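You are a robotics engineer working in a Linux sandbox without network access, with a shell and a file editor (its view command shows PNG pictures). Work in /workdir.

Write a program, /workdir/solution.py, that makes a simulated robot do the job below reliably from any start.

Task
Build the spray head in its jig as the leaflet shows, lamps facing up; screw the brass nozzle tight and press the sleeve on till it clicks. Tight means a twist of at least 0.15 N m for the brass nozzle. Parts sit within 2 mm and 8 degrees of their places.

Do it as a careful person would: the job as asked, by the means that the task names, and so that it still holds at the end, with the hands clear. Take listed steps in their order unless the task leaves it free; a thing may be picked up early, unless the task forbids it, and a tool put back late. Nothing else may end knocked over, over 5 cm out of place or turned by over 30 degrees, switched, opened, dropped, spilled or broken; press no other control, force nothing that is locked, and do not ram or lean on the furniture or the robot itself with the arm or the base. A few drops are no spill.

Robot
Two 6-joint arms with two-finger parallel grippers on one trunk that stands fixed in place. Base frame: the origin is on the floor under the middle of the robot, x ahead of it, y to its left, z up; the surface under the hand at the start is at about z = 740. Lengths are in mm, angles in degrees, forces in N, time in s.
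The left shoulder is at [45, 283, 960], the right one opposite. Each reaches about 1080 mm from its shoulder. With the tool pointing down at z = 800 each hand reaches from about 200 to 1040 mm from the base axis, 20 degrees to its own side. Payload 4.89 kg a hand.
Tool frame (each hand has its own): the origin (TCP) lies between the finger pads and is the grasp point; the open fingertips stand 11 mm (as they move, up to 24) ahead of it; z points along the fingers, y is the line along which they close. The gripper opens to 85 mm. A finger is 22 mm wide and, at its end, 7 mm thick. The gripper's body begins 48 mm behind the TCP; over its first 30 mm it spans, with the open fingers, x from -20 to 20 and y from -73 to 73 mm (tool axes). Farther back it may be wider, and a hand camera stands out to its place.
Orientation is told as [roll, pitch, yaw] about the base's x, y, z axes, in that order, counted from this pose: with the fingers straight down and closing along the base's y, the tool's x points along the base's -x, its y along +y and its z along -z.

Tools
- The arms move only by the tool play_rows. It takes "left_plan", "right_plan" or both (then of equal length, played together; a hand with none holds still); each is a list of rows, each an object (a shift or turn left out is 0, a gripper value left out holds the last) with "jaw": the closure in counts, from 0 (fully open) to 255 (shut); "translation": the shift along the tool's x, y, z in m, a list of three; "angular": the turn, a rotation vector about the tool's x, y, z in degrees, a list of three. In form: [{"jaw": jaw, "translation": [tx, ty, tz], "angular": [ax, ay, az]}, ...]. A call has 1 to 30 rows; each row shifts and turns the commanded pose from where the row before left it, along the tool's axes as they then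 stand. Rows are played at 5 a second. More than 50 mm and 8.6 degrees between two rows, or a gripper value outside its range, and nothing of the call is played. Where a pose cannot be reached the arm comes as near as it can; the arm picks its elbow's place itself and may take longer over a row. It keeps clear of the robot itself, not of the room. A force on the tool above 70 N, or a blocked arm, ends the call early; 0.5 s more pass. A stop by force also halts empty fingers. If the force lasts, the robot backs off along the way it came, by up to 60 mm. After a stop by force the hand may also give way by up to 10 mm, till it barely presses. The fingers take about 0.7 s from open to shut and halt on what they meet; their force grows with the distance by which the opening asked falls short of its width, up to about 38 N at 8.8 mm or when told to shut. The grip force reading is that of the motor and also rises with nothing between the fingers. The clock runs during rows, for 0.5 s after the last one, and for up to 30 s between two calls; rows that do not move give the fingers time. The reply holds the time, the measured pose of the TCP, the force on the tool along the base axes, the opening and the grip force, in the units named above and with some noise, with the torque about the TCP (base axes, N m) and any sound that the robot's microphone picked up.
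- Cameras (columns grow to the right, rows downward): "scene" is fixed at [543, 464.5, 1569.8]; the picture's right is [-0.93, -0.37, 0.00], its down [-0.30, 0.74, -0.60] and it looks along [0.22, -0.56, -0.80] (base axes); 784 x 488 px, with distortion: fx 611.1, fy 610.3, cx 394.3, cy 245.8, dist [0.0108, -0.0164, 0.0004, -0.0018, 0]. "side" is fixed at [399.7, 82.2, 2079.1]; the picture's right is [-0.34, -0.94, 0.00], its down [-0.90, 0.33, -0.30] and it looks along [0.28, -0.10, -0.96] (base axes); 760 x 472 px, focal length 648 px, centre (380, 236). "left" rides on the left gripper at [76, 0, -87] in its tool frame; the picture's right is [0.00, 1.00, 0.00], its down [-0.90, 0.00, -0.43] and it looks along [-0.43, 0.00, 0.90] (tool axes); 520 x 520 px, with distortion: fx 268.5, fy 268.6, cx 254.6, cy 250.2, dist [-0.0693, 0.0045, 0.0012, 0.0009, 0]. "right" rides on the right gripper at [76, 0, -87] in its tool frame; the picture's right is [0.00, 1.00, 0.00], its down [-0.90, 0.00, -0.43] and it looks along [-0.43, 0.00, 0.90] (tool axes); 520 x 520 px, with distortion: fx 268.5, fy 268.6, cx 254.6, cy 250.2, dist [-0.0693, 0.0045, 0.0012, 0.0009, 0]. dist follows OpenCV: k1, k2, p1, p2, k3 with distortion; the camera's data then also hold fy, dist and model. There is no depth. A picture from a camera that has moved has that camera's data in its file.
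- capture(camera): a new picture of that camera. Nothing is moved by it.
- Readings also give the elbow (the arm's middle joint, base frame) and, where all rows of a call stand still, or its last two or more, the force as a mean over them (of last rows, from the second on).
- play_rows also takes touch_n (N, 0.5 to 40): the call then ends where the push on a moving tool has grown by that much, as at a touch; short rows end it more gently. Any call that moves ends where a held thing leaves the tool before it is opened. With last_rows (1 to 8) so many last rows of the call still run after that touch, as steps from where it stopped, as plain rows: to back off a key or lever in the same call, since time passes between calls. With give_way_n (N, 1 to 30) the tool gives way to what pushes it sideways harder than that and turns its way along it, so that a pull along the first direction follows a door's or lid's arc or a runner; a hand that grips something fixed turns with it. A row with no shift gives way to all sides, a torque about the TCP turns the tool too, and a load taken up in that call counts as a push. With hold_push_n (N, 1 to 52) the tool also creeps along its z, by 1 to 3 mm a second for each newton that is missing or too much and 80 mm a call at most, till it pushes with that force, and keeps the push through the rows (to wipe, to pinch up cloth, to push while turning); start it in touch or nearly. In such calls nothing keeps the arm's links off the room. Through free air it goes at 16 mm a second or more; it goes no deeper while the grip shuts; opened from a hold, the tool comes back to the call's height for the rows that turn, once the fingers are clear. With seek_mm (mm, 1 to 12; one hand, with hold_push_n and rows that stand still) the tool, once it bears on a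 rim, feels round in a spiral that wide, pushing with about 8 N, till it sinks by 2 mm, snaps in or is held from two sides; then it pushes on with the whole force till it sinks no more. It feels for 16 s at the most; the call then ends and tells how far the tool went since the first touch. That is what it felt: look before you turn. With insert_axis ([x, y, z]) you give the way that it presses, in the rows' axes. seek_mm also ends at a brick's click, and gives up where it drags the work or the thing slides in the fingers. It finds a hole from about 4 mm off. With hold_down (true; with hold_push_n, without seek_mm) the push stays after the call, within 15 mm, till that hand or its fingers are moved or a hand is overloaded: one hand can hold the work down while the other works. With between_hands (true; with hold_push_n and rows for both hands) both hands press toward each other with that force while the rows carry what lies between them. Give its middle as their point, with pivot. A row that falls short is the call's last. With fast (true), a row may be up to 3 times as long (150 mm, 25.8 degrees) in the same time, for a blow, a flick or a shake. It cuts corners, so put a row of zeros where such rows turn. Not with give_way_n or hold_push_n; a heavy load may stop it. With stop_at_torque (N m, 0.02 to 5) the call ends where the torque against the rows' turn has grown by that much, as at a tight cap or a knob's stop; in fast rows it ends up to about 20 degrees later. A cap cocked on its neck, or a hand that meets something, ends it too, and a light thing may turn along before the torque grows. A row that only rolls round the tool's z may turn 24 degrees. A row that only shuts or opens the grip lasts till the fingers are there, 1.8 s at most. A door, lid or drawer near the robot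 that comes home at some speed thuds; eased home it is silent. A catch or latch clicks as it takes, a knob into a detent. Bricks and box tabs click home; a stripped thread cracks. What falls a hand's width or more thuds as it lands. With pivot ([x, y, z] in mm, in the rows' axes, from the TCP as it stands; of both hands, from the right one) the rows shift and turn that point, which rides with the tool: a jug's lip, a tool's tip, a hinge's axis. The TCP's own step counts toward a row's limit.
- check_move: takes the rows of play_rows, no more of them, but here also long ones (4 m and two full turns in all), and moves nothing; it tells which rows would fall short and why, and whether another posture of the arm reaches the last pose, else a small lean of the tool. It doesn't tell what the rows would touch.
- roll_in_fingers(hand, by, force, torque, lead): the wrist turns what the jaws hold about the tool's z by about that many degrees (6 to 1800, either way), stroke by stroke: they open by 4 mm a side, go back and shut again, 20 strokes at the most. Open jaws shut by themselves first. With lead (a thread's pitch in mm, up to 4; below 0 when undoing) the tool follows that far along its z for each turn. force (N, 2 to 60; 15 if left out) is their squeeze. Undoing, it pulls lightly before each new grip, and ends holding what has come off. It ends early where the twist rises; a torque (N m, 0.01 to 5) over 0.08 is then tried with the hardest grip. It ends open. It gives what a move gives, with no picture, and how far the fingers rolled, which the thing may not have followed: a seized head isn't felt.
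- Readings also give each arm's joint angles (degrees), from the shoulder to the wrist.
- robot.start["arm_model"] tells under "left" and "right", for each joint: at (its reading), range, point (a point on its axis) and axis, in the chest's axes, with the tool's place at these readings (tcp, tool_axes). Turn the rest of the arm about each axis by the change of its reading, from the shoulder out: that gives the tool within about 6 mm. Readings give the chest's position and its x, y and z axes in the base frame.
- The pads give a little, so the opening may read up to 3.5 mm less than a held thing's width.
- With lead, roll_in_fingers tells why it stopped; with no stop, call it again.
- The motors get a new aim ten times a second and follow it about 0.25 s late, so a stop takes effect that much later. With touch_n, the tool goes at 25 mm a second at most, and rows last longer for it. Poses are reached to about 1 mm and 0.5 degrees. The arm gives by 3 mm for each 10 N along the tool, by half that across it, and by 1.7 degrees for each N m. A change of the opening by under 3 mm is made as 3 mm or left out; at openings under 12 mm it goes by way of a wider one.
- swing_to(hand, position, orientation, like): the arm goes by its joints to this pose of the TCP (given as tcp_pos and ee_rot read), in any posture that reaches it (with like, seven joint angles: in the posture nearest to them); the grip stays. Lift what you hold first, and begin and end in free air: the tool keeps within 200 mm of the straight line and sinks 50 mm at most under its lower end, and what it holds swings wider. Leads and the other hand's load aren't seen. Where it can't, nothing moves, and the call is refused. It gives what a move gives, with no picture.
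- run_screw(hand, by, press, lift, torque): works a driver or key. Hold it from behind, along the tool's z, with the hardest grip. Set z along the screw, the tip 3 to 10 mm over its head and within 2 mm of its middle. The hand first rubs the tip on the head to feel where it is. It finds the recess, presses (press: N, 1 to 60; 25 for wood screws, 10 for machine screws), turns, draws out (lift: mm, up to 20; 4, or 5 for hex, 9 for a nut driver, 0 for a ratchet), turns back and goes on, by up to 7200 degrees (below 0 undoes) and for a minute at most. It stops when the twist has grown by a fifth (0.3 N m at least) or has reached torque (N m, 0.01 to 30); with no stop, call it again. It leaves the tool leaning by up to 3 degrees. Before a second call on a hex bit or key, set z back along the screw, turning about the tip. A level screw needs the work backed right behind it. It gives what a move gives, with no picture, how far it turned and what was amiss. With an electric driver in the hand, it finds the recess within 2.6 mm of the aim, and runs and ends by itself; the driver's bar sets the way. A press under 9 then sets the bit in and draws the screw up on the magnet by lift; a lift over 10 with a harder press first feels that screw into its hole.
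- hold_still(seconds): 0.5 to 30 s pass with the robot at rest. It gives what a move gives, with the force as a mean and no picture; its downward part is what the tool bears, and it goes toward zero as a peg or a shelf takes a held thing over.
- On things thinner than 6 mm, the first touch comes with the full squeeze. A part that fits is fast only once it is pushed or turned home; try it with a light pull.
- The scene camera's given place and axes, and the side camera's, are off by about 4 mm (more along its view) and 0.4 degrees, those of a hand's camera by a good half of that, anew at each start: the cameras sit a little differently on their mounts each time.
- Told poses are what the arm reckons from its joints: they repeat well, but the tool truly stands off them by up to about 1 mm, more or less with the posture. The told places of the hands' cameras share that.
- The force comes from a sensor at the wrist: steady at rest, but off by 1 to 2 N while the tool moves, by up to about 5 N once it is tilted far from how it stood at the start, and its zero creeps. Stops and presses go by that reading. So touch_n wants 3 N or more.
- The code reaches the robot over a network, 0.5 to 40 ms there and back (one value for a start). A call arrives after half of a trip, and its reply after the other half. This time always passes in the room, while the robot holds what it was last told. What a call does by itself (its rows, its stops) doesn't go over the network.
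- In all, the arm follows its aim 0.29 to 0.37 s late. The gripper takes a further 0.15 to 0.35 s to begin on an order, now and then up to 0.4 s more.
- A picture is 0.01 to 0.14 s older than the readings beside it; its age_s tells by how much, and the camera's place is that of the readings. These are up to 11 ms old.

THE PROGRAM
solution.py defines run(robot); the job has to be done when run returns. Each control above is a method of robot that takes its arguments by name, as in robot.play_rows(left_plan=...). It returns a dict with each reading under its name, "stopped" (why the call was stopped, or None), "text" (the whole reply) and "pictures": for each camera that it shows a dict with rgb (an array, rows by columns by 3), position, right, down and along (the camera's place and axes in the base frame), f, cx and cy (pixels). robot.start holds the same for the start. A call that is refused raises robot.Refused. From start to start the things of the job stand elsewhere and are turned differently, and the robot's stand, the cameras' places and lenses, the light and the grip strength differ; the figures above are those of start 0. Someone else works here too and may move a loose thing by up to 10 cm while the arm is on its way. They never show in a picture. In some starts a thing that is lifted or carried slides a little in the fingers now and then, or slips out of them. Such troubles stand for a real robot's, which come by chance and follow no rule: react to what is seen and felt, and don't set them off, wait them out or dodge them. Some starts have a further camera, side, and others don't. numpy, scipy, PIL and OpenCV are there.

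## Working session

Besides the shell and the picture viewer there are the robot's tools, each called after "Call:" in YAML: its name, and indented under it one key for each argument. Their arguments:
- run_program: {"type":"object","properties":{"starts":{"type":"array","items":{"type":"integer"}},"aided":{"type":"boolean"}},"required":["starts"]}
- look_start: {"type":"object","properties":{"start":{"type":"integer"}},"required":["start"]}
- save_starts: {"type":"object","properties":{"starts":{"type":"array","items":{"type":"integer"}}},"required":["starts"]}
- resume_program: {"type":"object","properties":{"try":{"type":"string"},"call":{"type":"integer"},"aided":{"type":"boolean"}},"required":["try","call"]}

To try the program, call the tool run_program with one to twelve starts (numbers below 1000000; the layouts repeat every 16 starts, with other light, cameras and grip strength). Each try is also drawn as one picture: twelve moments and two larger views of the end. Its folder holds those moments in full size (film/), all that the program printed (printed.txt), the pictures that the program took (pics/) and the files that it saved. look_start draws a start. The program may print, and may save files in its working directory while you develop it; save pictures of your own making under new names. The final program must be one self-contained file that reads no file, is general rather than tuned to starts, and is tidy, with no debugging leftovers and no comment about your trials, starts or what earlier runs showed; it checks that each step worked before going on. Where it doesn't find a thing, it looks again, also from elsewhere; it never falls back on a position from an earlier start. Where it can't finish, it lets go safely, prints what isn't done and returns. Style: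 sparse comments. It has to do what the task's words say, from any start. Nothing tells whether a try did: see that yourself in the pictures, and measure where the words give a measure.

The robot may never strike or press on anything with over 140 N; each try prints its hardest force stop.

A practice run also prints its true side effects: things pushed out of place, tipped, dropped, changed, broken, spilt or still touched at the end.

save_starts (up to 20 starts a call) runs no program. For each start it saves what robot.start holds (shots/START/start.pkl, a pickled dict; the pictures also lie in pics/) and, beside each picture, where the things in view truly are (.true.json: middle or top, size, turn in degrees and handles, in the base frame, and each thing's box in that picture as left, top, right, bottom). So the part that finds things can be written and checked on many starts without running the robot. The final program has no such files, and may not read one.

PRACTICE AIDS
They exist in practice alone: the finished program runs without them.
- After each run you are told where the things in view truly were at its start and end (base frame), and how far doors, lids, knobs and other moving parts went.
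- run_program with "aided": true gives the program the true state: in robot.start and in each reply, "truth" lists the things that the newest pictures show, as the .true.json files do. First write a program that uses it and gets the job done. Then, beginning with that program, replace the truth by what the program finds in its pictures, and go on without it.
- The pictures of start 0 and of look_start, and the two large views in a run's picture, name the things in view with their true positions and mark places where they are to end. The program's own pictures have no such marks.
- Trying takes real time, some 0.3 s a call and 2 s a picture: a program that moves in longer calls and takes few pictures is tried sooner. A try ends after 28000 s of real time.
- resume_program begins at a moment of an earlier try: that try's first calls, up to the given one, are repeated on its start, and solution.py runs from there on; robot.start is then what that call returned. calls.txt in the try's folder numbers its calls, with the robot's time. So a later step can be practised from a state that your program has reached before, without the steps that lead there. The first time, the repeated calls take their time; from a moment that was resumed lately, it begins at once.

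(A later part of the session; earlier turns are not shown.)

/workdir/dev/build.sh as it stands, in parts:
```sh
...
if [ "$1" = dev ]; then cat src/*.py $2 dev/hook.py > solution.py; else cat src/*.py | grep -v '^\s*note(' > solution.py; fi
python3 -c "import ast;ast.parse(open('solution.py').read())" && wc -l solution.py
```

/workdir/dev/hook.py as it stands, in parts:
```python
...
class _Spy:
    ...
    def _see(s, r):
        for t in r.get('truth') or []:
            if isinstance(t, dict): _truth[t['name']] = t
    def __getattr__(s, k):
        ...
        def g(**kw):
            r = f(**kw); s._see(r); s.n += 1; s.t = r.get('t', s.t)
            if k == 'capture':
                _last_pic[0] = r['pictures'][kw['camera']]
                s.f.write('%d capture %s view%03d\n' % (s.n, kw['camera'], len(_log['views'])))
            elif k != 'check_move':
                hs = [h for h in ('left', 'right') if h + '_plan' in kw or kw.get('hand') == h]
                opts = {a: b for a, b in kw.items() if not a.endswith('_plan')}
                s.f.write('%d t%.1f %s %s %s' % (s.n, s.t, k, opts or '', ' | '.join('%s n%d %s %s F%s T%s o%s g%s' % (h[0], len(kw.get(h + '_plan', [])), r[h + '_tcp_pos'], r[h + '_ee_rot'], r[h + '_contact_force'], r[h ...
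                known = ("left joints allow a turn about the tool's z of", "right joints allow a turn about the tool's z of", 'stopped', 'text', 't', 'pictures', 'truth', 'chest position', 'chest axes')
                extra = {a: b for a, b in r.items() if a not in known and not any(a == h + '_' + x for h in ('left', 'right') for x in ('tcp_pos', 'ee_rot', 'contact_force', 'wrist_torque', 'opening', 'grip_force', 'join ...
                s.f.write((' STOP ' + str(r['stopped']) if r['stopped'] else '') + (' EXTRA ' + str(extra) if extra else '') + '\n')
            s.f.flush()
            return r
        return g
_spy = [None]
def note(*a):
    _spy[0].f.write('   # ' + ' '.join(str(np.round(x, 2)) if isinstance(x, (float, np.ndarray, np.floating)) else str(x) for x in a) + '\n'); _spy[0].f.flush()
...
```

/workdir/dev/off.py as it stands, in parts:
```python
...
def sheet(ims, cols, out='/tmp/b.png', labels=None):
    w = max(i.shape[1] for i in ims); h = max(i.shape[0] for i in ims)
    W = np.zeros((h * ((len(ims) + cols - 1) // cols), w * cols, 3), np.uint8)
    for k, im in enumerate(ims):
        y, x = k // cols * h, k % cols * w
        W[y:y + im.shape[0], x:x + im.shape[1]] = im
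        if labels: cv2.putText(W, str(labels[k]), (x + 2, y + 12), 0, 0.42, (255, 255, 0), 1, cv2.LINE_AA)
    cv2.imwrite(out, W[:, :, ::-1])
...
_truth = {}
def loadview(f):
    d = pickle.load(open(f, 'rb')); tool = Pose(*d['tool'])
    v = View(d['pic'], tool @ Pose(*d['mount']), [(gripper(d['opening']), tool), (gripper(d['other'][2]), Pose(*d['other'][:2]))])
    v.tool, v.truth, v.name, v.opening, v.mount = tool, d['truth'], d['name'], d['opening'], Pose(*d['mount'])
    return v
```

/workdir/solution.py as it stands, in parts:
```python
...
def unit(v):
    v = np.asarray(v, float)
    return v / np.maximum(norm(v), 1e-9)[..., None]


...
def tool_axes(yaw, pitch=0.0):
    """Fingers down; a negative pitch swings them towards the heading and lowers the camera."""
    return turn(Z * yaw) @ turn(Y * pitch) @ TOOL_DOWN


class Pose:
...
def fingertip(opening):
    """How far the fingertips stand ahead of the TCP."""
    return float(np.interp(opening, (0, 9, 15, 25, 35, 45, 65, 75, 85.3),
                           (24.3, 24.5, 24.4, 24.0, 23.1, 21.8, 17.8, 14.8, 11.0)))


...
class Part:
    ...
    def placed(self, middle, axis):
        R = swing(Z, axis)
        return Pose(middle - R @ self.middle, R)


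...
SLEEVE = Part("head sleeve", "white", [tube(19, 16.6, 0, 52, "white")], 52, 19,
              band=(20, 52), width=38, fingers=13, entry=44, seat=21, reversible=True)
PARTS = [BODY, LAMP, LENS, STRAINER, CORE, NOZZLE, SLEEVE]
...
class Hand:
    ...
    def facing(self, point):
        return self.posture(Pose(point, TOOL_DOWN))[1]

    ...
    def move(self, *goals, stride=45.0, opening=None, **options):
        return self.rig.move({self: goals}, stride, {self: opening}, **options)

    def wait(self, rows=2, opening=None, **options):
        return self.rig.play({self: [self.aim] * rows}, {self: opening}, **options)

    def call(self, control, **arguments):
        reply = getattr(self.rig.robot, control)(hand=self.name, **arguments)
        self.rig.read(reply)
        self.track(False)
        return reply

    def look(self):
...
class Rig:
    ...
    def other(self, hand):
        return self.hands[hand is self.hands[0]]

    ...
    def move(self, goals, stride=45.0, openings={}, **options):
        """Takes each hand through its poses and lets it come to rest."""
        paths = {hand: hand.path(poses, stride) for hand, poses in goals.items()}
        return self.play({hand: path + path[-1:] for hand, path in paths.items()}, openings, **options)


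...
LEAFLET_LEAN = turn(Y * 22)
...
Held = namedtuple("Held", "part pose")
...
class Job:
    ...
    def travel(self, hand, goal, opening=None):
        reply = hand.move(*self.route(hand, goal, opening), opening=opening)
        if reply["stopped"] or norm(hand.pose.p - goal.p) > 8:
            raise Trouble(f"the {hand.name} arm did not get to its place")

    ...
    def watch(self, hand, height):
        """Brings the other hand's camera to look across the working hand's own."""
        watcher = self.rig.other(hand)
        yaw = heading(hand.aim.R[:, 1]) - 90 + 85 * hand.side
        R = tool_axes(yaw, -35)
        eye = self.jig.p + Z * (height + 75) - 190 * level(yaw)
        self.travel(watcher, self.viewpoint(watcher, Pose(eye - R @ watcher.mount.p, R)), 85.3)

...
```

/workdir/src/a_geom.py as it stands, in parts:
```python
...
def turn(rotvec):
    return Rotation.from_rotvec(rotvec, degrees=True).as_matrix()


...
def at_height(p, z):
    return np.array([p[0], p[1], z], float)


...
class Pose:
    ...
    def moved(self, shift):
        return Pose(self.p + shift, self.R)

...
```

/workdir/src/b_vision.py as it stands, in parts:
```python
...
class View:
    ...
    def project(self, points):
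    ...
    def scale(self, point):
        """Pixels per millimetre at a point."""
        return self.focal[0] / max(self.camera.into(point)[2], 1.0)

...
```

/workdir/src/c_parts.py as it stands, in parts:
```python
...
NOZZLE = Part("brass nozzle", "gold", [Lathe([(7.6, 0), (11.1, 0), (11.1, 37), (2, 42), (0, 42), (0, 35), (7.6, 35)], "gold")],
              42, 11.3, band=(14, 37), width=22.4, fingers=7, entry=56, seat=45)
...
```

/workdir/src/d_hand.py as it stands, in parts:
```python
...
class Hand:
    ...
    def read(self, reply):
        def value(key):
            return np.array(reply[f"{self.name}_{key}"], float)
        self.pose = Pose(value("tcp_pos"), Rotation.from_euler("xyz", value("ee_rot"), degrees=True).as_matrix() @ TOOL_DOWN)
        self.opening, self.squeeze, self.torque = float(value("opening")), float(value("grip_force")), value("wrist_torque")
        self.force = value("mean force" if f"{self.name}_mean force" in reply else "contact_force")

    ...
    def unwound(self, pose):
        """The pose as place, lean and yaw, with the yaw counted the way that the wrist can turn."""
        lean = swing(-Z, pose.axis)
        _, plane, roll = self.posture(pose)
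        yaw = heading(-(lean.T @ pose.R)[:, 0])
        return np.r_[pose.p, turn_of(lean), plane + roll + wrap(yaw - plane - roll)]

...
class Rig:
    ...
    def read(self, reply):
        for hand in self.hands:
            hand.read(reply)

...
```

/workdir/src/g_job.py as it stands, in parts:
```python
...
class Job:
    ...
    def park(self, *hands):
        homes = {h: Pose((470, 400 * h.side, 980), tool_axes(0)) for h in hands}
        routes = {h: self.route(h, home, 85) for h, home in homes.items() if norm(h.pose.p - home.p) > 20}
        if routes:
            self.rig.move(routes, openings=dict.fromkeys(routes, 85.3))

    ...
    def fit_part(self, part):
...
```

```bash
cd /workdir; sed -i 's/known = (/known = ("left joints allow a turn about the tool'"'"'s z of", "right joints allow a turn about the tool'"'"'s z of", /' dev/hook.py; grep '#' runs/007_start0/trace.txt | cut -c1-260
```

```text
   # jig [830.31  -4.03 752.  ] 0.41 leaflet [968.31  60.97 740.  ]
   # search head body [(0.26, 0.53), (0.39, 0.79), (0.21, 0.44), (0.12, 0.28), (0.15, 0.43)] [725.34 -54.21 770.39] [0.04 0.03 1.  ] [729.0, -52.0, 768.0]
   # search lamp ring [(0.26, 0.7)] [758.72 175.63 759.21] [-0.11  0.02  0.99] [761.0, 179.0, 760.0]
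   # search lens ring [(0.47, 0.88)] [841.75 241.39 756.76] [-0.05  0.01  1.  ] [844.0, 245.0, 756.0]
   # search strainer [(0.35, 0.78), (0.35, 0.79)] [775.43  73.06 754.98] [0.01 0.05 1.  ] [778.0, 76.0, 752.0]
   # search swirl core [(0.39, 0.89)] [ 805.72 -116.18  749.88] [-0.85 -0.07  0.52] [810.0, -115.0, 746.0]
   # search brass nozzle [(0.41, 0.84)] [695.    71.97 752.55] [ 0.55  0.84 -0.03] [698.0, 75.0, 751.0]
   # search head sleeve [(0.68, 0.98), (0.19, 0.4), (0.27, 0.6), (0.23, 0.42), (0.26, 0.52)] [ 627.54 -372.36  759.43] [-0.86  0.52 -0.  ] [630.0, -372.0, 759.0]
   # inspect head body 0.09 0.18 [726.05 -40.83 770.72] [-0.94  0.17 -0.31] [719.0, 10.0, 768.0]
   # search head body [(0.29, 0.54), (0.14, 0.44), (0.15, 0.46), (0.08, 0.21), (0.09, 0.22)] [717.18   9.73 768.31] [-0. -0.  1.] [719.0, 10.0, 768.0]
   # inspect head body 0.52 0.89 [716.45   8.53 768.27] [-0.    0.01  1.  ] [719.0, 10.0, 768.0]
   # foot [(79, 0.546), (87, 0.515), (20, 0.489), (44, 0.495), (56, 0.49), (79, 0.544)] 80.0
   # grips 241 [np.float64(1.5), np.float64(2.1), np.float64(3.6), np.float64(3.6)]
   # pregrasp left 1.51 35 0.51 0.96 [-0.04  0.21  0.  ] [719.0, 10.0, 768.0]
   # gripped 13.6 37.4 -0.77
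   #   align 9 0.41 0.85 54 [ 0.84 -3.41 -0.45]
   #   align 10 0.35 0.96 70 [ 0.48 -3.66  1.72]
   #   held 0.39 0.9 194 off [-0.53  3.13 -1.39] [1.71 0.12 0.6 ] rel [-0.44  3.52 20.87] [ 0.   -0.03  1.  ]
   #   align 11 0.44 0.91 43 [ 1.2  -3.22 -0.28]
   #   align 12 0.37 0.94 68 [ 0.85 -3.37  1.18]
   #   held 0.45 0.92 192 off [-0.12  0.19  0.58] [0.17 0.36 0.04] rel [-0.19  0.11 14.89] [ 0.01 -0.    1.  ]
   #   inserted -0.22 0 [-0.2 -0.3  2.1]
   #   align 13 0.52 0.98 49 [ 0.91 -3.35 -0.73]
   #   align 14 0.42 0.88 56 [ 0.73 -3.59  1.49]
   #   seated 0.47 0.97 271 [ 0.14 -0.01 -0.69] [0. 0. 1.] {'name': 'head body', 'centre': [833.0, -6.0, 780.0], 'size': [36.0, 36.0, 56.0], 'yaw': 90.0, 'tilt': 0, 'foot_top_z': [752.0, 808.0]}
   # inspect lamp ring 0.31 0.7 [759.32 176.92 759.68] [-0.01  0.01  1.  ] [761.0, 179.0, 760.0]
   # grips 172 [np.float64(4.7), np.float64(4.9), np.float64(4.9), np.float64(5.1)]
   # pregrasp left 4.72 35 0.33 0.81 [0.51 0.34 0.  ] [761.0, 179.0, 760.0]
   # gripped 31.6 38.0 0.1
   #   align 18 0.51 0.99 86 [ 0.27 -3.02  1.69]
   #   align 19 0.49 0.91 124 [ 1.45 -2.4   0.95]
   #   held 0.35 0.79 84 off [-0.34  2.57 -1.96] [ 0.87  0.71 -0.02] rel [-0.16  2.63 67.  ] [ 0.02 -0.01  1.  ]
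   #   align 20 0.49 0.85 79 [-0.1  -2.77  2.62]
   #   align 21 0.47 0.94 101 [ 1.39 -2.42  1.04]
   #   held 0.33 0.71 84 off [ 0.25  0.04 -1.23] [ 0.06 -0.24 -0.01] rel [ 0.77  0.15 59.64] [-0. -0.  1.]
   #   inserted 52.45 31 [0.5 0.  1.1]
   #   align 22 0.5 0.87 92 [ 0.1  -3.17  0.9 ]
   #   align 23 0.44 0.92 121 [ 1.66 -1.64  0.42]
   #   seated 0.25 0.64 123 [-0.38  0.16 53.18] [-0.13  0.05  0.99] {'name': 'lamp ring', 'centre': [833.0, -5.0, 806.0], 'size': [32.0, 32.0, 4.0], 'yaw': -107.0, 'tilt': 27, 'foot_top_z': [796.0, 817.0]}
   # inspect lens ring 0.55 0.89 [843.02 242.54 755.84] [-0.    0.01  1.  ] [844.0, 245.0, 756.0]
   # grips 122 [np.float64(3.3), np.float64(3.4), np.float64(3.5), np.float64(3.6)]
   # pregrasp left 3.25 35 0.57 0.93 [0.23 0.32 0.  ] [844.0, 245.0, 756.0]
   # gripped 31.3 38.0 -0.11
   #   align 27 0.51 0.98 59 [ 0.04 -3.11  2.37]
   #   align 28 0.43 0.88 122 [ 1.52 -1.64  0.31]
   #   held 0.4 0.88 90 off [-1.22  3.12 -0.78] [-0.84  0.88  4.51] rel [-0.94  2.51 68.25] [0.02 0.02 1.  ]
   #   align 29 0.42 0.65 63 [-0.65 -2.64  4.87]
   #   align 30 0.4 0.8 95 [ 0.73 -3.45  2.06]
   #   held 0.33 0.87 93 off [-0.08  0.1  -1.03] [ 0.52 -0.4  -7.43] rel [ 0.02  0.84 59.66] [-0.01 -0.01  1.  ]
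   #   inserted 33.34 34.6 [0.4 0.1 1.3]
   #   align 31 0.52 0.85 81 [ 0.06 -3.15  1.3 ]
   #   align 32 0.46 0.85 89 [ 1.57 -1.78  0.46]
   #   seated 0.58 0.98 87 [ 0.29 -0.64 35.09] [-0.01 -0.    1.  ] {'name': 'lens ring', 'centre': [833.0, -6.0, 792.0], 'size': [32.0, 32.0, 9.0], 'yaw': -118.0, 'tilt': 0, 'foot_top_z': [788.0, 797.0]}
   # inspect strainer 0.39 0.87 [776.21  74.15 752.84] [-0.02  0.01  1.  ] [778.0, 76.0, 752.0]
   # grips 231 [np.float64(3.0), np.float64(3.3), np.float64(3.4), np.float64(3.7)]
   # pregrasp left 3.05 35 0.37 0.84 [0.15 0.6  0.  ] [778.0, 76.0, 752.0]
   # gripped 12.2 36.9 -0.08
   #   align 36 0.48 0.83 75 [ 0.16 -3.24  1.03]
   #   align 37 0.44 0.89 82 [ 1.77 -1.83  0.14]
   #   held 0.39 0.99 67 off [-0.8   2.6  -0.22] [-1.01  0.11 -0.  ] rel [-1.    2.51 68.8 ] [-0.    0.02  1.  ]
   #   align 38 0.47 0.82 65 [ 0.32 -3.15  1.64]
   #   align 39 0.42 0.88 81 [ 1.63 -1.44  0.16]
   #   held 0.31 0.95 66 off [-0.34  0.06  0.04] [-0.18  0.1  -0.  ] rel [-0.15  0.31 60.43] [ 0. -0.  1.]
   #   inserted 41.54 41 [0.  0.1 3.2]
   #   align 40 0.37 0.6 55 [ 0.08 -3.54  2.51]
   #   align 41 0.39 0.77 73 [ 1.23 -2.35  0.89]
   #   seated 0.48 0.98 65 [ 0.81  0.22 39.8 ] [-0.01 -0.01  1.  ] {'name': 'strainer', 'centre': [834.0, -6.0, 805.0], 'size': [12.0, 12.0, 25.0], 'yaw': 66.0, 'tilt': 0, 'foot_top_z': [793.0, 818.0]}
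   # inspect swirl core 0.47 0.97 [ 807.83 -115.01  746.39] [-0.99  0.11  0.08] [810.0, -115.0, 746.0]
   # grips 8 [np.float64(7.5), np.float64(9.7), np.float64(10.7), np.float64(12.0)]
   # pregrasp right 7.47 45 0.41 0.88 [ 1.77 -1.56  0.  ] [810.0, -115.0, 746.0]
   # gripped 11.6 37.9 0.29
   #   align 45 0.53 0.96 47 [ 0.65 -2.31  1.53]
   #   align 46 0.47 0.96 46 [-0.3  -1.36  1.38]
   #   held 0.41 0.94 53 off [-2.92  1.83 -1.67] [-3.29 -0.39  0.83] rel [-4.08  1.77 36.24] [-0.    0.05  1.  ]
   #   align 47 0.51 0.98 44 [ 0.02 -2.34  1.58]
   #   align 48 0.42 1.0 38 [-0.24 -1.31  1.37]
   #   held 0.38 0.91 55 off [-0.62 -0.24 -0.39] [-0.64  2.61  0.3 ] rel [-0.15 -0.16 29.76] [0.04 0.02 1.  ]
   #   inserted 58.97 60 [-2.3  0.9  2.7]
   #   align 49 0.43 0.78 67 [ 0.41 -1.87  1.73]
   #   align 50 0.42 0.79 61 [-0.17 -0.6   2.08]
   #   seated 0.48 1.0 52 [ 0.71 -0.73 58.33] [0.03 0.02 1.  ] {'name': 'swirl core', 'centre': [834.0, -6.0, 821.0], 'size': [12.0, 12.0, 18.0], 'yaw': -24.0, 'tilt': 0, 'foot_top_z': [812.0, 830.0]}
   # inspect brass nozzle 0.42 0.92 [695.61  73.78 751.88] [0.51 0.86 0.01] [698.0, 75.0, 751.0]
   # grips 4 [np.float64(2.5), np.float64(4.4), np.float64(4.6), np.float64(7.7)]
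   # pregrasp left 2.49 45 0.32 0.78 [ 2.64 -1.57  0.  ] [698.0, 75.0, 751.0]
   # gripped 22.8 37.9 -0.15
   #   align 54 0.46 0.8 61 [ 0.2  -2.56  1.61]
   #   align 55 0.4 0.79 72 [ 1.38 -1.99  0.45]
   #   held 0.45 0.93 110 off [-2.34  3.24 -0.34] [-1.   -1.86  0.06] rel [-2.17  3.87 90.86] [-0.03  0.02  1.  ]
   #   align 56 0.45 0.83 60 [ 0.22 -2.6   0.81]
   #   align 57 0.41 0.87 67 [ 1.21 -1.61  0.37]
   #   held 0.47 0.92 120 off [ 0.65 -0.29 -0.08] [0.84 1.21 4.52] rel [ 1.2  -0.07 60.95] [ 0.02 -0.01  1.  ]
   #   inserted 48.02 45 [-1.2  0.1  2.3]
   #   align 58 0.47 0.82 56 [-0.94 -2.64  1.78]
   #   align 59 0.42 0.9 59 [ 0.81 -1.73  0.47]
   #   seated 0.43 0.89 152 [ 0.28 -0.26 48.  ] [-0.02  0.02  1.  ] {'name': 'brass nozzle', 'centre': [833.0, -5.0, 822.0], 'size': [23.0, 23.0, 42.0], 'yaw': 157.0, 'tilt': 0, 'foot_top_z': [801.0, 843.0]}
```

View /workdir/runs/007_start0/film.png

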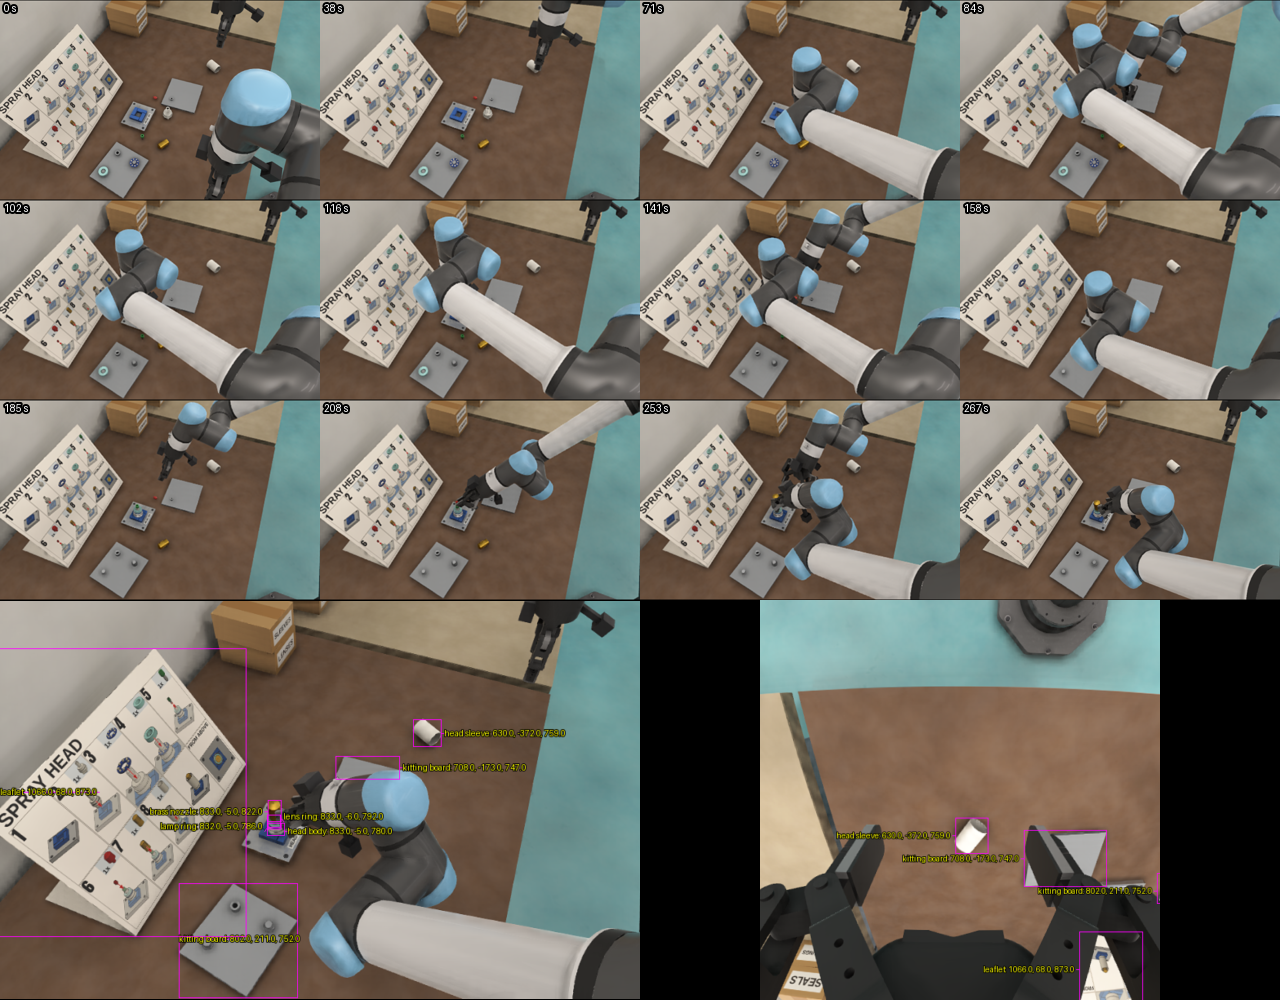

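```bash
cd /workdir; grep -v '#' runs/007_start0/trace.txt | sed -n '36,56p' | sed 's/EXTRA.*//' | cut -c1-330; grep '#' runs/007_start7/trace.txt | cut -c1-200 | tail -20; cat > dev/show.py <<'EOF'
exec(open('/workdir/dev/off.py').read())
# show.py run x,y,z half_mm size cols idx...
d=sys.argv[1]; c=np.array(eval(sys.argv[2]),float); half=float(sys.argv[3]); size=int(sys.argv[4]); cols=int(sys.argv[5]); ims=[]
for i in sys.argv[6:]:
    v=loadview(f'/workdir/runs/{d}/view{int(i):03d}.pkl'); q=v.project(c[None])[0]; r=half*v.scale(c)
    M=np.array([[-2*r/size,0,q[0]+r],[0,-2*r/size,q[1]+r]])
    ims.append(cv2.warpAffine(np.clip(v.image,0,255).astype(np.uint8),M,(size,size),flags=cv2.INTER_CUBIC|cv2.WARP_INVERSE_MAP))
sheet(ims,cols,labels=sys.argv[6:])
EOF
python3 dev/show.py 007_start0 "(833,-6,800)" 48 380 4 11 12 13 14 20 21 22 23 29 30 31 32
```

```text
36 capture left view015
37 t90.8 play_rows  l n4 [748.2, 238.5, 854.7] [-0.2, -19.9, -8.9] F[-0.7, -0.3, 1.5] T[0.06, 0.0, 0.01] o84.7 g0.0 
38 capture left view016
39 t93.7 play_rows  l n4 [759.2, 177.8, 814.6] [-0.4, -0.5, -10.5] F[-0.6, 0.4, 0.3] T[-0.04, -0.05, 0.01] o47.9 g0.0 
40 capture left view017
41 t96.3 play_rows {'touch_n': 6} l n9 [759.7, 177.9, 779.9] [-0.4, -0.6, -10.5] F[0.3, -0.1, 0.9] T[0.04, 0.07, 0.02] o47.9 g0.1 
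42 t97.9 play_rows  l n2 [759.7, 177.9, 780.1] [-0.4, -0.6, -10.1] F[0.3, 0.2, 1.2] T[-0.02, 0.06, 0.03] o31.6 g38.0 
43 t99.3 play_rows  l n4 [759.9, 177.2, 809.5] [-0.4, -0.6, -10.1] F[-0.2, 0.1, -0.5] T[-0.01, -0.02, 0.0] o31.6 g37.7 
44 t101.7 play_rows  l n8 [830.6, -4.5, 842.6] [0.1, 0.0, -20.2] F[0.3, -0.1, 0.9] T[0.03, 0.05, 0.01] o31.6 g37.5 
45 t104.9 play_rows  r n13 [797.4, -73.6, 855.7] [0.0, -34.6, 64.9] F[-1.6, -0.3, 0.8] T[-0.04, -0.18, -0.1] o85.3 g0.1 
46 capture left view018
47 capture right view019
48 t106.8 play_rows {'touch_n': 6} l n4 [830.9, -6.2, 836.4] [-0.3, -1.1, -20.2] F[-0.7, 0.2, 0.5] T[-0.01, -0.1, 0.03] o31.6 g37.8 
49 capture left view020
50 capture right view021
51 t109.3 play_rows {'touch_n': 6} l n17 [830.3, -6.6, 829.9] [-0.3, -1.1, -20.2] F[0.5, 0.0, 1.1] T[-0.02, 0.08, 0.01] o31.6 g38.2 STOP stopped in row 8 (left hand): the force on the tool changed by as much as was asked; the commanded pose now lies on the row's line, as far along as the tool got 
52 t110.7 play_rows  l n2 [830.3, -6.7, 829.9] [-0.3, -1.0, -20.2] F[0.2, 0.1, 0.9] T[-0.01, 0.06, 0.0] o44.5 g0.0 
53 t112.3 play_rows  l n5 [829.5, -5.5, 885.3] [-0.3, -1.1, -20.2] F[-0.2, -0.3, 0.3] T[0.06, 0.0, 0.0] o44.5 g0.0 
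54 capture left view022
55 capture right view023
56 t116.0 play_rows  r n13 [469.2, -398.8, 979.9] [0.0, 0.0, -0.2] F[-0.1, -0.3, 0.3] T[0.05, -0.01, 0.0] o85.3 g0.0 
   # search swirl core [(0.45, 0.97)] [819.97 292.01 746.61] [-0.15 -0.03  0.99] [823.0, 293.0, 749.0]
   # search brass nozzle [(0.3, 0.69), (0.03, 0.28), (0.04, 0.36)] [625.81  94.85 753.11] [0.95 0.29 0.12] [627.0, 96.0, 751.0]
   # search head sleeve [(0.19, 0.39), (0.5, 0.96), (0.25, 0.53), (0.45, 0.7), (0.26, 0.56)] [ 607.33 -179.94  769.34] [-0.74  0.67 -0.07] [611.0, -180.0, 759.0]
   # inspect head body 0.52 0.91 [696.17 433.95 767.83] [-0.  0.  1.] [698.0, 435.0, 768.0]
   # foot [(80, 0.486), (2, 0.489), (28, 0.498), (42, 0.533), (43, 0.528), (59, 0.481)] 43.0
   # grips 129 [np.float64(2.6), np.float64(3.2), np.float64(4.4), np.float64(4.4)]
   # pregrasp left 2.62 35 0.49 0.96 [-0.13  0.44  0.  ] [698.0, 435.0, 768.0]
   # gripped 13.6 42.5 -0.34
   #   align 7 0.4 0.88 56 [ 1.87  0.76 -0.82]
   #   align 8 0.29 0.96 70 [ 3.5  -0.76  0.79]
   #   held 0.37 0.93 196 off [-0.41 -0.88 -1.08] [0.06 1.09 0.61] rel [-0.56 -0.84 21.65] [ 0.02 -0.    1.  ]
   #   align 9 0.49 0.95 40 [ 2.46  0.77 -1.12]
   #   align 10 0.3 0.9 62 [ 3.33 -1.1   0.68]
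   #   held 0.41 0.94 185 off [-0.77 -0.3   0.34] [-0.39  0.45 -0.07] rel [-0.95 -0.12 14.99] [0.02 0.01 1.  ]
   #   inserted -0.43 0 [-0.4  0.9  2.2]
   #   align 11 0.51 0.98 50 [ 2.17  0.86 -1.43]
   #   align 12 0.32 0.85 48 [ 3.47 -1.01  0.62]
   #   seated 0.43 0.96 270 [-0.13  0.38 -0.43] [ 0. -0.  1.] {'name': 'head body', 'centre': [733.0, 95.0, 780.0], 'size': [36.0, 36.0, 56.0], 'yaw': -180.0, 'tilt': 0, 'foot_top_z': [752.0, 808.0]}
   # inspect lamp ring 0.27 0.66 [609.6  194.74 757.85] [-0.01 -0.01 -1.  ] [611.0, 195.0, 760.0]
   # grips 0 []
```

View /tmp/b.png

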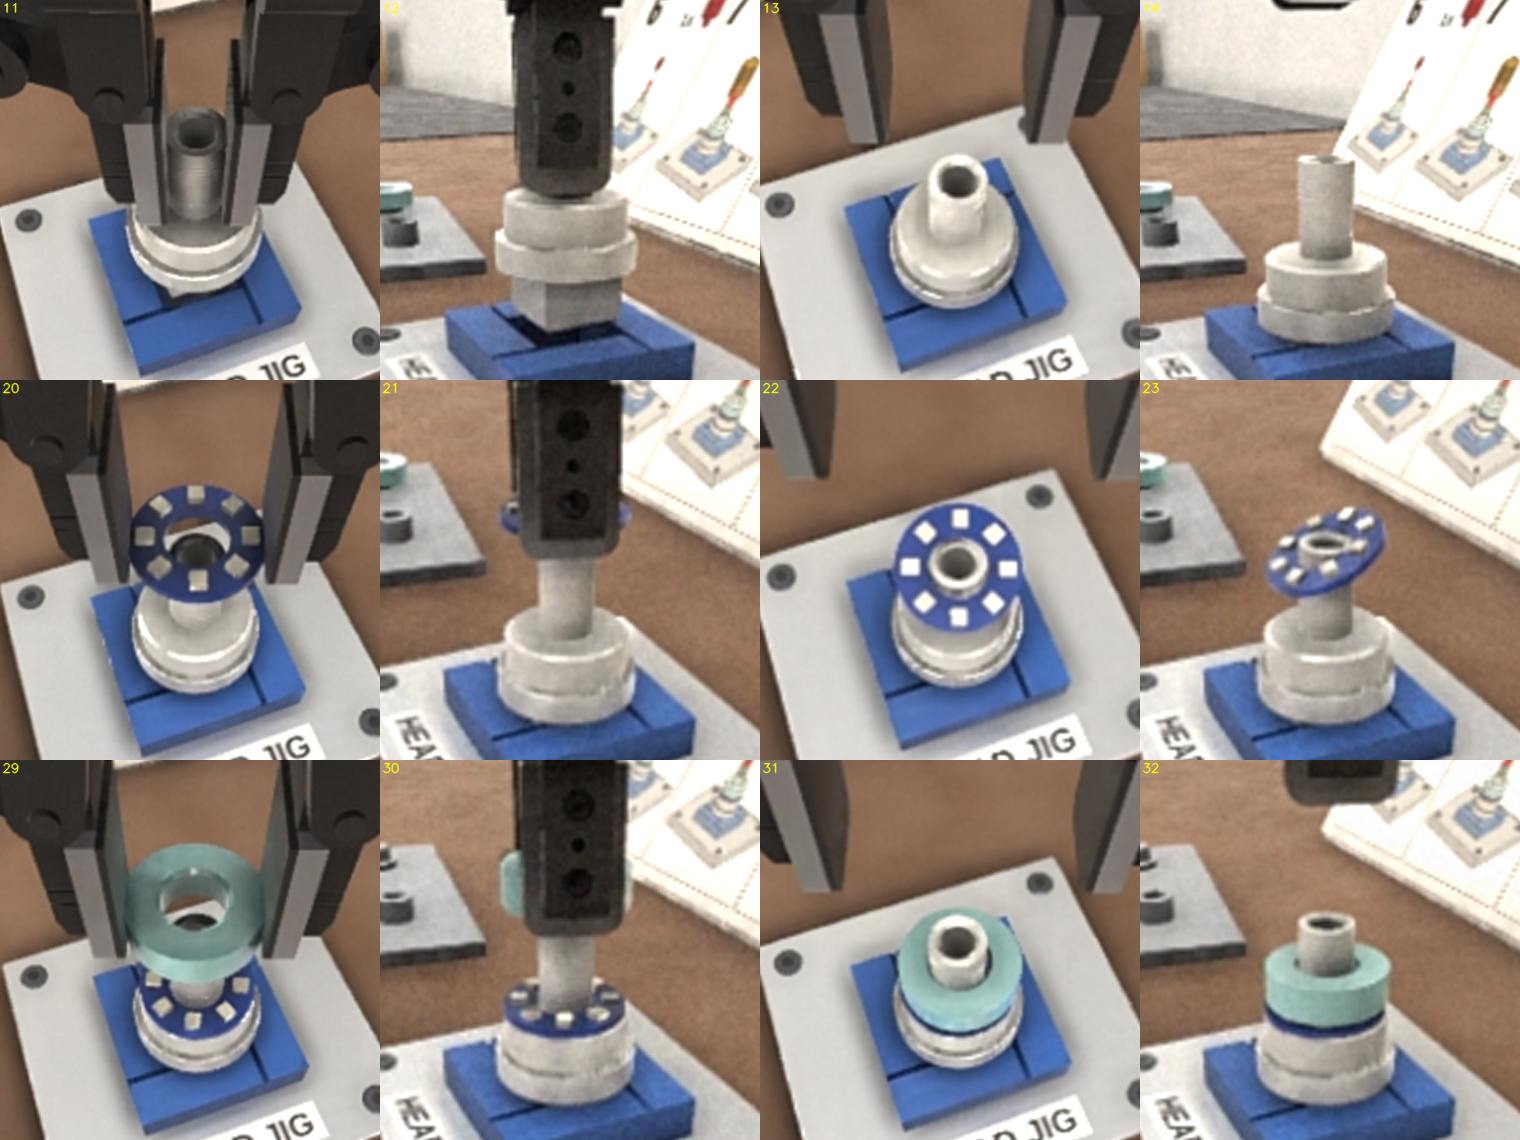

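```bash
cd /workdir; python3 - <<'EOF'
s=open('dev/hook.py').read()
s=s.replace("            r = f(**kw); s._see(r)","            _dump(s.n)\n            r = f(**kw); s._see(r)")
s=s.replace("_spy = [None]","""_job = [None]; _states = {}
_init = Job.__init__
def _pr(p): return None if p is None else (p.p.tolist(), p.R.tolist())
def _dump(n):
    j = _job[0]
    if j is None or not hasattr(j, 'built'): return
    _states[n] = dict(jig=_pr(j.jig), leaflet=_pr(j.leaflet), loose={p.name: _pr(q) for p, q in j.loose.items()}, built={p.name: _pr(q) for p, q in j.built.items()},
                      hands=[dict(mount=_pr(h.mount), told=_pr(h.told_mount), shoulder=h.shoulder.tolist(), held=h.held and (h.held.part.name, _pr(h.held.pose))) for h in j.hands])
    _pk.dump(_states, open('states.pkl', 'wb'))
def _hinit(self, robot):
    _job[0] = self
    S = globals().get('_STATE')
    if not S: return _init(self, robot)
    reply = robot.hold_still(seconds=0.5); P = {p.name: p for p in PARTS}
    def _h(h, rig, name):
        d = S['hands'][name == 'right']; h.rig, h.name, h.side = rig, name, 1 if name == 'left' else -1
        h.shoulder = np.array(d['shoulder']); h.read(reply); h.aim, h.doubt = h.pose, 1.0
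        h.mount, h.told_mount = Pose(*d['mount']), Pose(*d['told']); h.held = d['held'] and Held(P[d['held'][0]], Pose(*d['held'][1]))
    Hand.__init__ = _h; _init(self, robot)
    self.jig, self.leaflet = Pose(*S['jig']), Pose(*S['leaflet'])
    self.loose = {P[k]: Pose(*v) for k, v in S['loose'].items()}; self.built = {P[k]: Pose(*v) for k, v in S['built'].items()}
Job.__init__ = _hinit
_spy = [None]""")
s=s.replace("""(' STOP ' + str(r['stopped']) if r['stopped'] else '')""","""(' STOP ' + str(r['stopped']).split('; the commanded')[0].replace('the force on the tool changed by as much as was asked', 'touch') if r['stopped'] else '')""")
open('dev/hook.py','w').write(s)
EOF
cat > dev/resume.sh <<'EOF'
#!/bin/bash
# resume.sh run call [extra.py]: build a dev solution that starts from the job's state after that call
cd /workdir
cat src/*.py $3 dev/hook.py > solution.py
python3 -c "
import pickle; s=pickle.load(open('runs/$1/states.pkl','rb')); print('_STATE =', repr(s[min($2, max(s))]))" >> solution.py
python3 -c "import ast;ast.parse(open('solution.py').read())" && wc -l solution.py
EOF
chmod +x dev/resume.sh
cat > /tmp/t.py <<'EOF'
exec(open('/workdir/dev/off.py').read())
class R: pass
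r=R(); r.start=pickle.load(open('/workdir/shots/0/start.pkl','rb'))
rig=Rig(r)
def pr(p): return (p.p.tolist(), p.R.tolist())
J=np.array([830.31,-4.03,752])
S=dict(jig=pr(Pose(J)),leaflet=pr(Pose((968.3,61,740),LEAFLET_LEAN)),loose={SLEEVE.name:pr(SLEEVE.placed(np.array([627.5,-372.4,759]),unit([-.86,.52,0])))},
 built={p.name:pr(Pose(J+(0.14,0,h))) for p,h in zip(PARTS[:6],(0,31,35,41,60,48.5))},hands=[dict(mount=pr(h.mount),told=pr(h.told_mount),shoulder=h.shoulder.tolist(),held=None) for h in rig.hands])
pickle.dump({146:S},open('/workdir/runs/007_start0/states.pkl','wb'))
EOF
python3 /tmp/t.py; tail -3 runs/007_start0/calls.txt; tail -4 runs/007_start0/trace.txt | cut -c1-200
cat > dev/e6.py <<'EOF'

def run(robot):
    job = Job(robot); hand = job.hands[0]; other = job.hands[1]
    c = np.array([830.3, -6.7, 752])
    R = tool_axes(hand.facing(c))
    tip = fingertip(22.4)
    job.travel(hand, Pose(c + Z * (49 + 42 + 15 + tip), R), 36)
    job.watch(hand, 56)
    hand.look(); other.look()
    hand.move(Pose(c + Z * (49 + 16 + tip), R), stride=5, touch_n=6)
    hand.look(); other.look()
    hand.wait(3, opening=0)
    hand.wait(3); note(hand.force)
    for k in range(5):
        r = hand.call("roll_in_fingers", by=360, force=15, torque=0.25, lead=1.5)
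        print(r["text"][:900] if k == 0 else r["text"][-500:])
        other.look(); note(_truth["brass nozzle"], _truth["head body"])
        if r["stopped"]: break
EOF
dev/resume.sh 007_start0 146 dev/e6.py
```

```text
144 262.6 s capture
145 262.7 s capture
146 266.5 s play_rows
   #   align 58 0.47 0.82 56 [-0.94 -2.64  1.78]
   #   align 59 0.42 0.9 59 [ 0.81 -1.73  0.47]
   #   seated 0.43 0.89 152 [ 0.28 -0.26 48.  ] [-0.02  0.02  1.  ] {'name': 'brass nozzle', 'centre': [833.0, -5.0, 822.0], 'size': [23.0, 23.0, 42.0], 'yaw': 157.0, 'tilt': 0, 'foot_top_z': [801.0, 
146 t266.5 play_rows  r n13 [469.8, -400.1, 979.2] [0.2, -0.2, -0.1] F[-0.5, -0.2, 0.5] T[0.03, -0.07, 0.01] o85.3 g0.0 EXTRA {"right joints allow a turn about the tool's z of": [190.0, -150.0]}
1250 solution.py
```

Call:
resume_program:
  try: "007_start0"
  call: 146
  aided: true

```text
start 0: the program ran to its end; ended at 380 s after 18 calls; force stops 0; side effects: none; picture: runs/008_start0/film.png
truly, at the start (base frame, mm): head body middle [729.0, -52.0, 768.0], turned 79.0 degrees; lamp ring middle [761.0, 179.0, 760.0], turned -99.0 degrees; lens ring middle [844.0, 245.0, 756.0], turned -99.0 degrees; strainer middle [778.0, 76.0, 752.0], turned 70.0 degrees; swirl core middle [810.0, -115.0, 746.0], turned 82.0 degrees; brass nozzle middle [698.0, 75.0, 751.0], turned 128.0 degrees; head sleeve middle [630.0, -372.0, 759.0], turned -121.0 degrees; kitting board middle [708.0, -173.0, 747.0], turned -87.0 degrees; kitting board middle [802.0, 211.0, 752.0], turned -99.0 degrees
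truly, at the end (base frame, mm): head body middle [833.0, -5.0, 780.0], turned 88.0 degrees; lamp ring middle [833.0, -5.0, 786.0], turned -117.0 degrees; lens ring middle [833.0, -5.0, 792.0], turned -121.0 degrees; strainer middle [833.0, -5.0, 805.0], turned 65.0 degrees; swirl core middle [834.0, -4.0, 821.0], turned -25.0 degrees; brass nozzle middle [833.0, -5.0, 818.0], turned 144.0 degrees; head sleeve middle [630.0, -372.0, 759.0], turned -121.0 degrees; kitting board middle [708.0, -173.0, 747.0], turned -87.0 degrees; leaflet middle [1066.0, 68.0, 873.0], turned -89.0 degrees; kitting board middle [802.0, 211.0, 752.0], turned -99.0 degrees
t: 307.7
left_tcp_pos: [832.2, -6.9, 840.1]
left_ee_rot: [-0.3, 0.2, -20.1]
left_contact_force: [-0.3, -0.2, 0.6]
left_mean force: [-0.12, -0.09, 0.41]
left_wrist_torque: [0.05, -0.01, -0.01]
left_opening: 34.7
left_grip_force: 0.0
left_joint angles: [20.1, 65.0, 0.0, 33.4, 98.2, 89.7, 0.0]
left_elbow: [419.0, 281.0, 1140.0]
right_tcp_pos: [797.8, -74.1, 855.2]
right_ee_rot: [0.0, -34.9, 64.8]
right_contact_force: [-1.1, -0.2, -0.2]
right_mean force: [-1.07, -0.18, -0.14]
right_wrist_torque: [0.03, -0.15, -0.06]
right_opening: 85.3
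right_grip_force: 0.0
right_joint angles: [7.2, 44.8, 0.0, 83.5, 148.8, 61.1, -52.3]
right_elbow: [356.1, -376.0, 1262.2]
chest position: [0.2, -0.0, 959.9]
chest axes: [[1.0, 0.0, 0.0], [0.0, 1.0, 0.0], [0.0, 0.0, 1.0]]
fingers rolled: 360.0
strokes: 4
.3]
left_elbow: [419.1, 282.0, 1140.0]
right_tcp_pos: [797.8, -74.1, 855.3]
right_ee_rot: [0.0, -34.9, 64.8]
right_contact_force: [-1.0, -0.2, 0.3]
right_mean force: [-1.13, -0.19, 0.46]
right_wrist_torque: [0.0, -0.13, -0.06]
right_opening: 85.3
right_grip_force: 0.0
right_joint angles: [7.2, 44.8, 0.0, 83.5, 148.8, 61.1, -52.3]
right_elbow: [356.1, -376.0, 1262.2]
chest position: [0.2, -0.0, 959.9]
chest axes: [[1.0, 0.0, 0.0], [0.0, 1.0, 0.0], [0.0, 0.0, 1.0]]
fingers rolled: 360.0
strokes: 4
]
left_elbow: [421.9, 282.1, 1133.8]
right_tcp_pos: [797.8, -74.1, 855.3]
right_ee_rot: [0.0, -34.9, 64.8]
right_contact_force: [-1.1, -0.1, 0.7]
right_mean force: [-1.19, -0.13, 0.56]
right_wrist_torque: [-0.05, -0.12, -0.06]
right_opening: 85.3
right_grip_force: 0.1
right_joint angles: [7.2, 44.8, 0.0, 83.5, 148.8, 61.1, -52.3]
right_elbow: [356.1, -376.0, 1262.2]
chest position: [0.2, -0.0, 959.9]
chest axes: [[1.0, 0.0, 0.0], [0.0, 1.0, 0.0], [0.0, 0.0, 1.0]]
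fingers rolled: 360.0
strokes: 4
 -74.1, 855.3]
right_ee_rot: [0.0, -34.9, 64.8]
right_contact_force: [-1.1, 0.1, 0.5]
right_mean force: [-1.23, -0.13, 0.58]
right_wrist_torque: [-0.06, -0.13, -0.07]
right_opening: 85.3
right_grip_force: 0.2
right_joint angles: [7.2, 44.8, 0.0, 83.5, 148.8, 61.1, -52.3]
right_elbow: [356.1, -376.0, 1262.2]
chest position: [0.2, -0.0, 959.9]
chest axes: [[1.0, 0.0, 0.0], [0.0, 1.0, 0.0], [0.0, 0.0, 1.0]]
fingers rolled: 15.0
strokes: 2
stopped: the twist at the wrist rose to the torque asked for
```

```bash
cd /workdir; cat runs/008_start0/trace.txt | cut -c1-420
```

```text
1 t267.5 hold_still {'seconds': 0.5} 
2 t269.6 play_rows  l n7 [830.0, -6.8, 882.3] [0.1, 0.0, -20.3] F[-0.5, -0.1, 0.4] T[0.03, -0.06, 0.0] o36.7 g0.2
3 t272.9 play_rows  r n13 [797.8, -74.2, 855.5] [0.0, -34.9, 64.8] F[-0.9, -0.1, -0.1] T[0.01, -0.13, -0.05] o85.3 g0.1
4 capture left view000
5 capture right view001
6 t275.8 play_rows {'touch_n': 6} l n10 [830.1, -7.0, 841.0] [0.1, 0.0, -20.2] F[-0.2, 0.0, 1.2] T[0.01, -0.01, 0.01] o36.7 g0.0
7 capture left view002
8 capture right view003
9 t277.9 play_rows  l n3 [830.1, -7.0, 841.1] [0.1, 0.0, -20.2] F[-0.5, 0.0, 1.4] T[0.0, -0.05, 0.02] o22.8 g37.8
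10 t279.1 play_rows  l n3 [830.1, -7.0, 841.1] [0.1, 0.0, -20.2] F[-0.3, -0.1, 1.3] T[0.01, -0.03, 0.01] o22.8 g37.7
   # [-0.38 -0.1   1.49]
11 t307.7 roll_in_fingers {'hand': 'left', 'by': 360, 'force': 15, 'torque': 0.25, 'lead': 1.5} l n0 [832.2, -6.9, 840.1] [-0.3, 0.2, -20.1] F[-0.3, -0.2, 0.6] T[0.05, -0.01, -0.01] o34.7 g0.0 EXTRA {'fingers rolled': 360.0, 'strokes': 4}
12 capture right view004
   # {'name': 'brass nozzle', 'centre': [833.0, -5.0, 821.0], 'size': [23.0, 23.0, 42.0], 'yaw': 157.0, 'tilt': 0, 'foot_top_z': [800.0, 842.0]} {'name': 'head body', 'centre': [833.0, -5.0, 780.0], 'size': [36.0, 36.0, 56.0], 'yaw': 88.0, 'tilt': 0, 'foot_top_z': [752.0, 808.0]}
13 t337.3 roll_in_fingers {'hand': 'left', 'by': 360, 'force': 15, 'torque': 0.25, 'lead': 1.5} l n0 [832.6, -6.2, 838.5] [-0.4, 0.1, -20.3] F[-0.5, -0.2, 0.5] T[0.05, -0.06, 0.02] o34.7 g0.0 EXTRA {'fingers rolled': 360.0, 'strokes': 4}
14 capture right view005
   # {'name': 'brass nozzle', 'centre': [833.0, -5.0, 819.0], 'size': [23.0, 23.0, 42.0], 'yaw': 157.0, 'tilt': 0, 'foot_top_z': [798.0, 840.0]} {'name': 'head body', 'centre': [833.0, -5.0, 780.0], 'size': [36.0, 36.0, 56.0], 'yaw': 88.0, 'tilt': 0, 'foot_top_z': [752.0, 808.0]}
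15 t366.0 roll_in_fingers {'hand': 'left', 'by': 360, 'force': 15, 'torque': 0.25, 'lead': 1.5} l n0 [833.4, -6.2, 837.1] [-0.9, 1.0, -20.4] F[-0.4, -0.3, 0.2] T[0.06, -0.05, 0.0] o34.7 g0.0 EXTRA {'fingers rolled': 360.0, 'strokes': 4}
16 capture right view006
   # {'name': 'brass nozzle', 'centre': [833.0, -5.0, 818.0], 'size': [23.0, 23.0, 42.0], 'yaw': 158.0, 'tilt': 0, 'foot_top_z': [797.0, 839.0]} {'name': 'head body', 'centre': [833.0, -5.0, 780.0], 'size': [36.0, 36.0, 56.0], 'yaw': 88.0, 'tilt': 0, 'foot_top_z': [752.0, 808.0]}
17 t379.6 roll_in_fingers {'hand': 'left', 'by': 360, 'force': 15, 'torque': 0.25, 'lead': 1.5} l n0 [833.4, -6.3, 837.3] [-0.8, 0.5, -50.2] F[-0.4, -0.7, 1.2] T[0.11, -0.05, 0.01] o34.3 g0.1 STOP the twist at the wrist rose to the torque asked for EXTRA {'fingers rolled': 15.0, 'strokes': 2}
18 capture right view007
   # {'name': 'brass nozzle', 'centre': [833.0, -5.0, 818.0], 'size': [23.0, 23.0, 42.0], 'yaw': 144.0, 'tilt': 0, 'foot_top_z': [797.0, 839.0]} {'name': 'head body', 'centre': [833.0, -5.0, 780.0], 'size': [36.0, 36.0, 56.0], 'yaw': 88.0, 'tilt': 0, 'foot_top_z': [752.0, 808.0]}
```

```bash
cd /workdir; cat > dev/e6.py <<'EOF'

def twist_test(hand, steps, size):
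    hand.wait(3, opening=0)
    out = []
    for k in range(steps):
        r = hand.move(hand.aim @ Pose((0, 0, 0), turn(Z * size)))
        out.append((round(hand.unwound(hand.pose)[6], 1), float(hand.torque[2])))
        if "sound" in r["text"] or "crack" in r["text"]: note(r["text"][-200:]); break
    note("twist", out)
    hand.wait(2, opening=36)

def run(robot):
    job = Job(robot); hand = job.hands[0]; other = job.hands[1]
    c = np.array([831.5, -6.5, 752])
    R = tool_axes(hand.facing(c))
    tip = fingertip(22.4)
    job.travel(hand, Pose(c + Z * (49 + 42 + 15 + tip), R), 36)
    hand.move(Pose(c + Z * (49 + 16 + tip), R), stride=5, touch_n=6)
    r = hand.call("roll_in_fingers", by=1800, force=15, torque=0.25, lead=1.5)
    other.look(); note(_truth["brass nozzle"])
    hand.move(Pose(hand.pose.p, R))
    twist_test(hand, 5, 1.0)
    hand.move(hand.aim.moved(Z * 50))
    job.built[NOZZLE] = Pose(at_height(job.built[NOZZLE].p, 797))
    job.fit_part(SLEEVE)
    job.park(other)
    tip = fingertip(28)
    job.travel(hand, Pose(c + Z * (100 + tip), R), 28)
    job.watch(hand, 60)
    hand.move(Pose(c + Z * (74 + tip), R), stride=3, touch_n=5)
    other.look(); hand.look(); note(_truth["head sleeve"])
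    for f in (10, 20, 30, 40):
        r = hand.wait(8, hold_push_n=f); print(r["text"][-120:] if "click" in r["text"] else "no click", f)
        other.look(); note(_truth["head sleeve"])
        if "click" in r["text"]: break
    hand.move(hand.aim.moved(Z * 10), stride=5)
    hand.wait(2, opening=36)
    other.look(); note(_truth["head sleeve"])
    hand.move(Pose(c + Z * (74.5 + fingertip(22.4)), R), stride=3, touch_n=5)
    twist_test(hand, 14, 2.0)
    hand.move(hand.aim.moved(Z * 40), stride=15)
    other.look(); note(_truth["brass nozzle"])
EOF
dev/resume.sh 007_start0 146 dev/e6.py
```

```text
1274 solution.py
```

Call:
resume_program:
  try: "007_start0"
  call: 146
  aided: true

```text
start 0: the program ran to its end; ended at 442 s after 73 calls; force stops 0; side effects: none; picture: runs/009_start0/film.png
truly, at the start (base frame, mm): head body middle [729.0, -52.0, 768.0], turned 79.0 degrees; lamp ring middle [761.0, 179.0, 760.0], turned -99.0 degrees; lens ring middle [844.0, 245.0, 756.0], turned -99.0 degrees; strainer middle [778.0, 76.0, 752.0], turned 70.0 degrees; swirl core middle [810.0, -115.0, 746.0], turned 82.0 degrees; brass nozzle middle [698.0, 75.0, 751.0], turned 128.0 degrees; head sleeve middle [630.0, -372.0, 759.0], turned -121.0 degrees; kitting board middle [708.0, -173.0, 747.0], turned -87.0 degrees; kitting board middle [802.0, 211.0, 752.0], turned -99.0 degrees
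truly, at the end (base frame, mm): head body middle [833.0, -5.0, 780.0], turned 88.0 degrees; lens ring middle [833.0, -5.0, 792.0], turned -123.0 degrees; brass nozzle middle [833.0, -5.0, 818.0], turned 153.0 degrees; head sleeve middle [833.0, -5.0, 800.0], turned -105.0 degrees; kitting board middle [708.0, -173.0, 747.0], turned -87.0 degrees; leaflet middle [1066.0, 68.0, 873.0], turned -89.0 degrees; kitting board middle [802.0, 211.0, 752.0], turned -99.0 degrees
no click 10
no click 20
no click 30
no click 40
```

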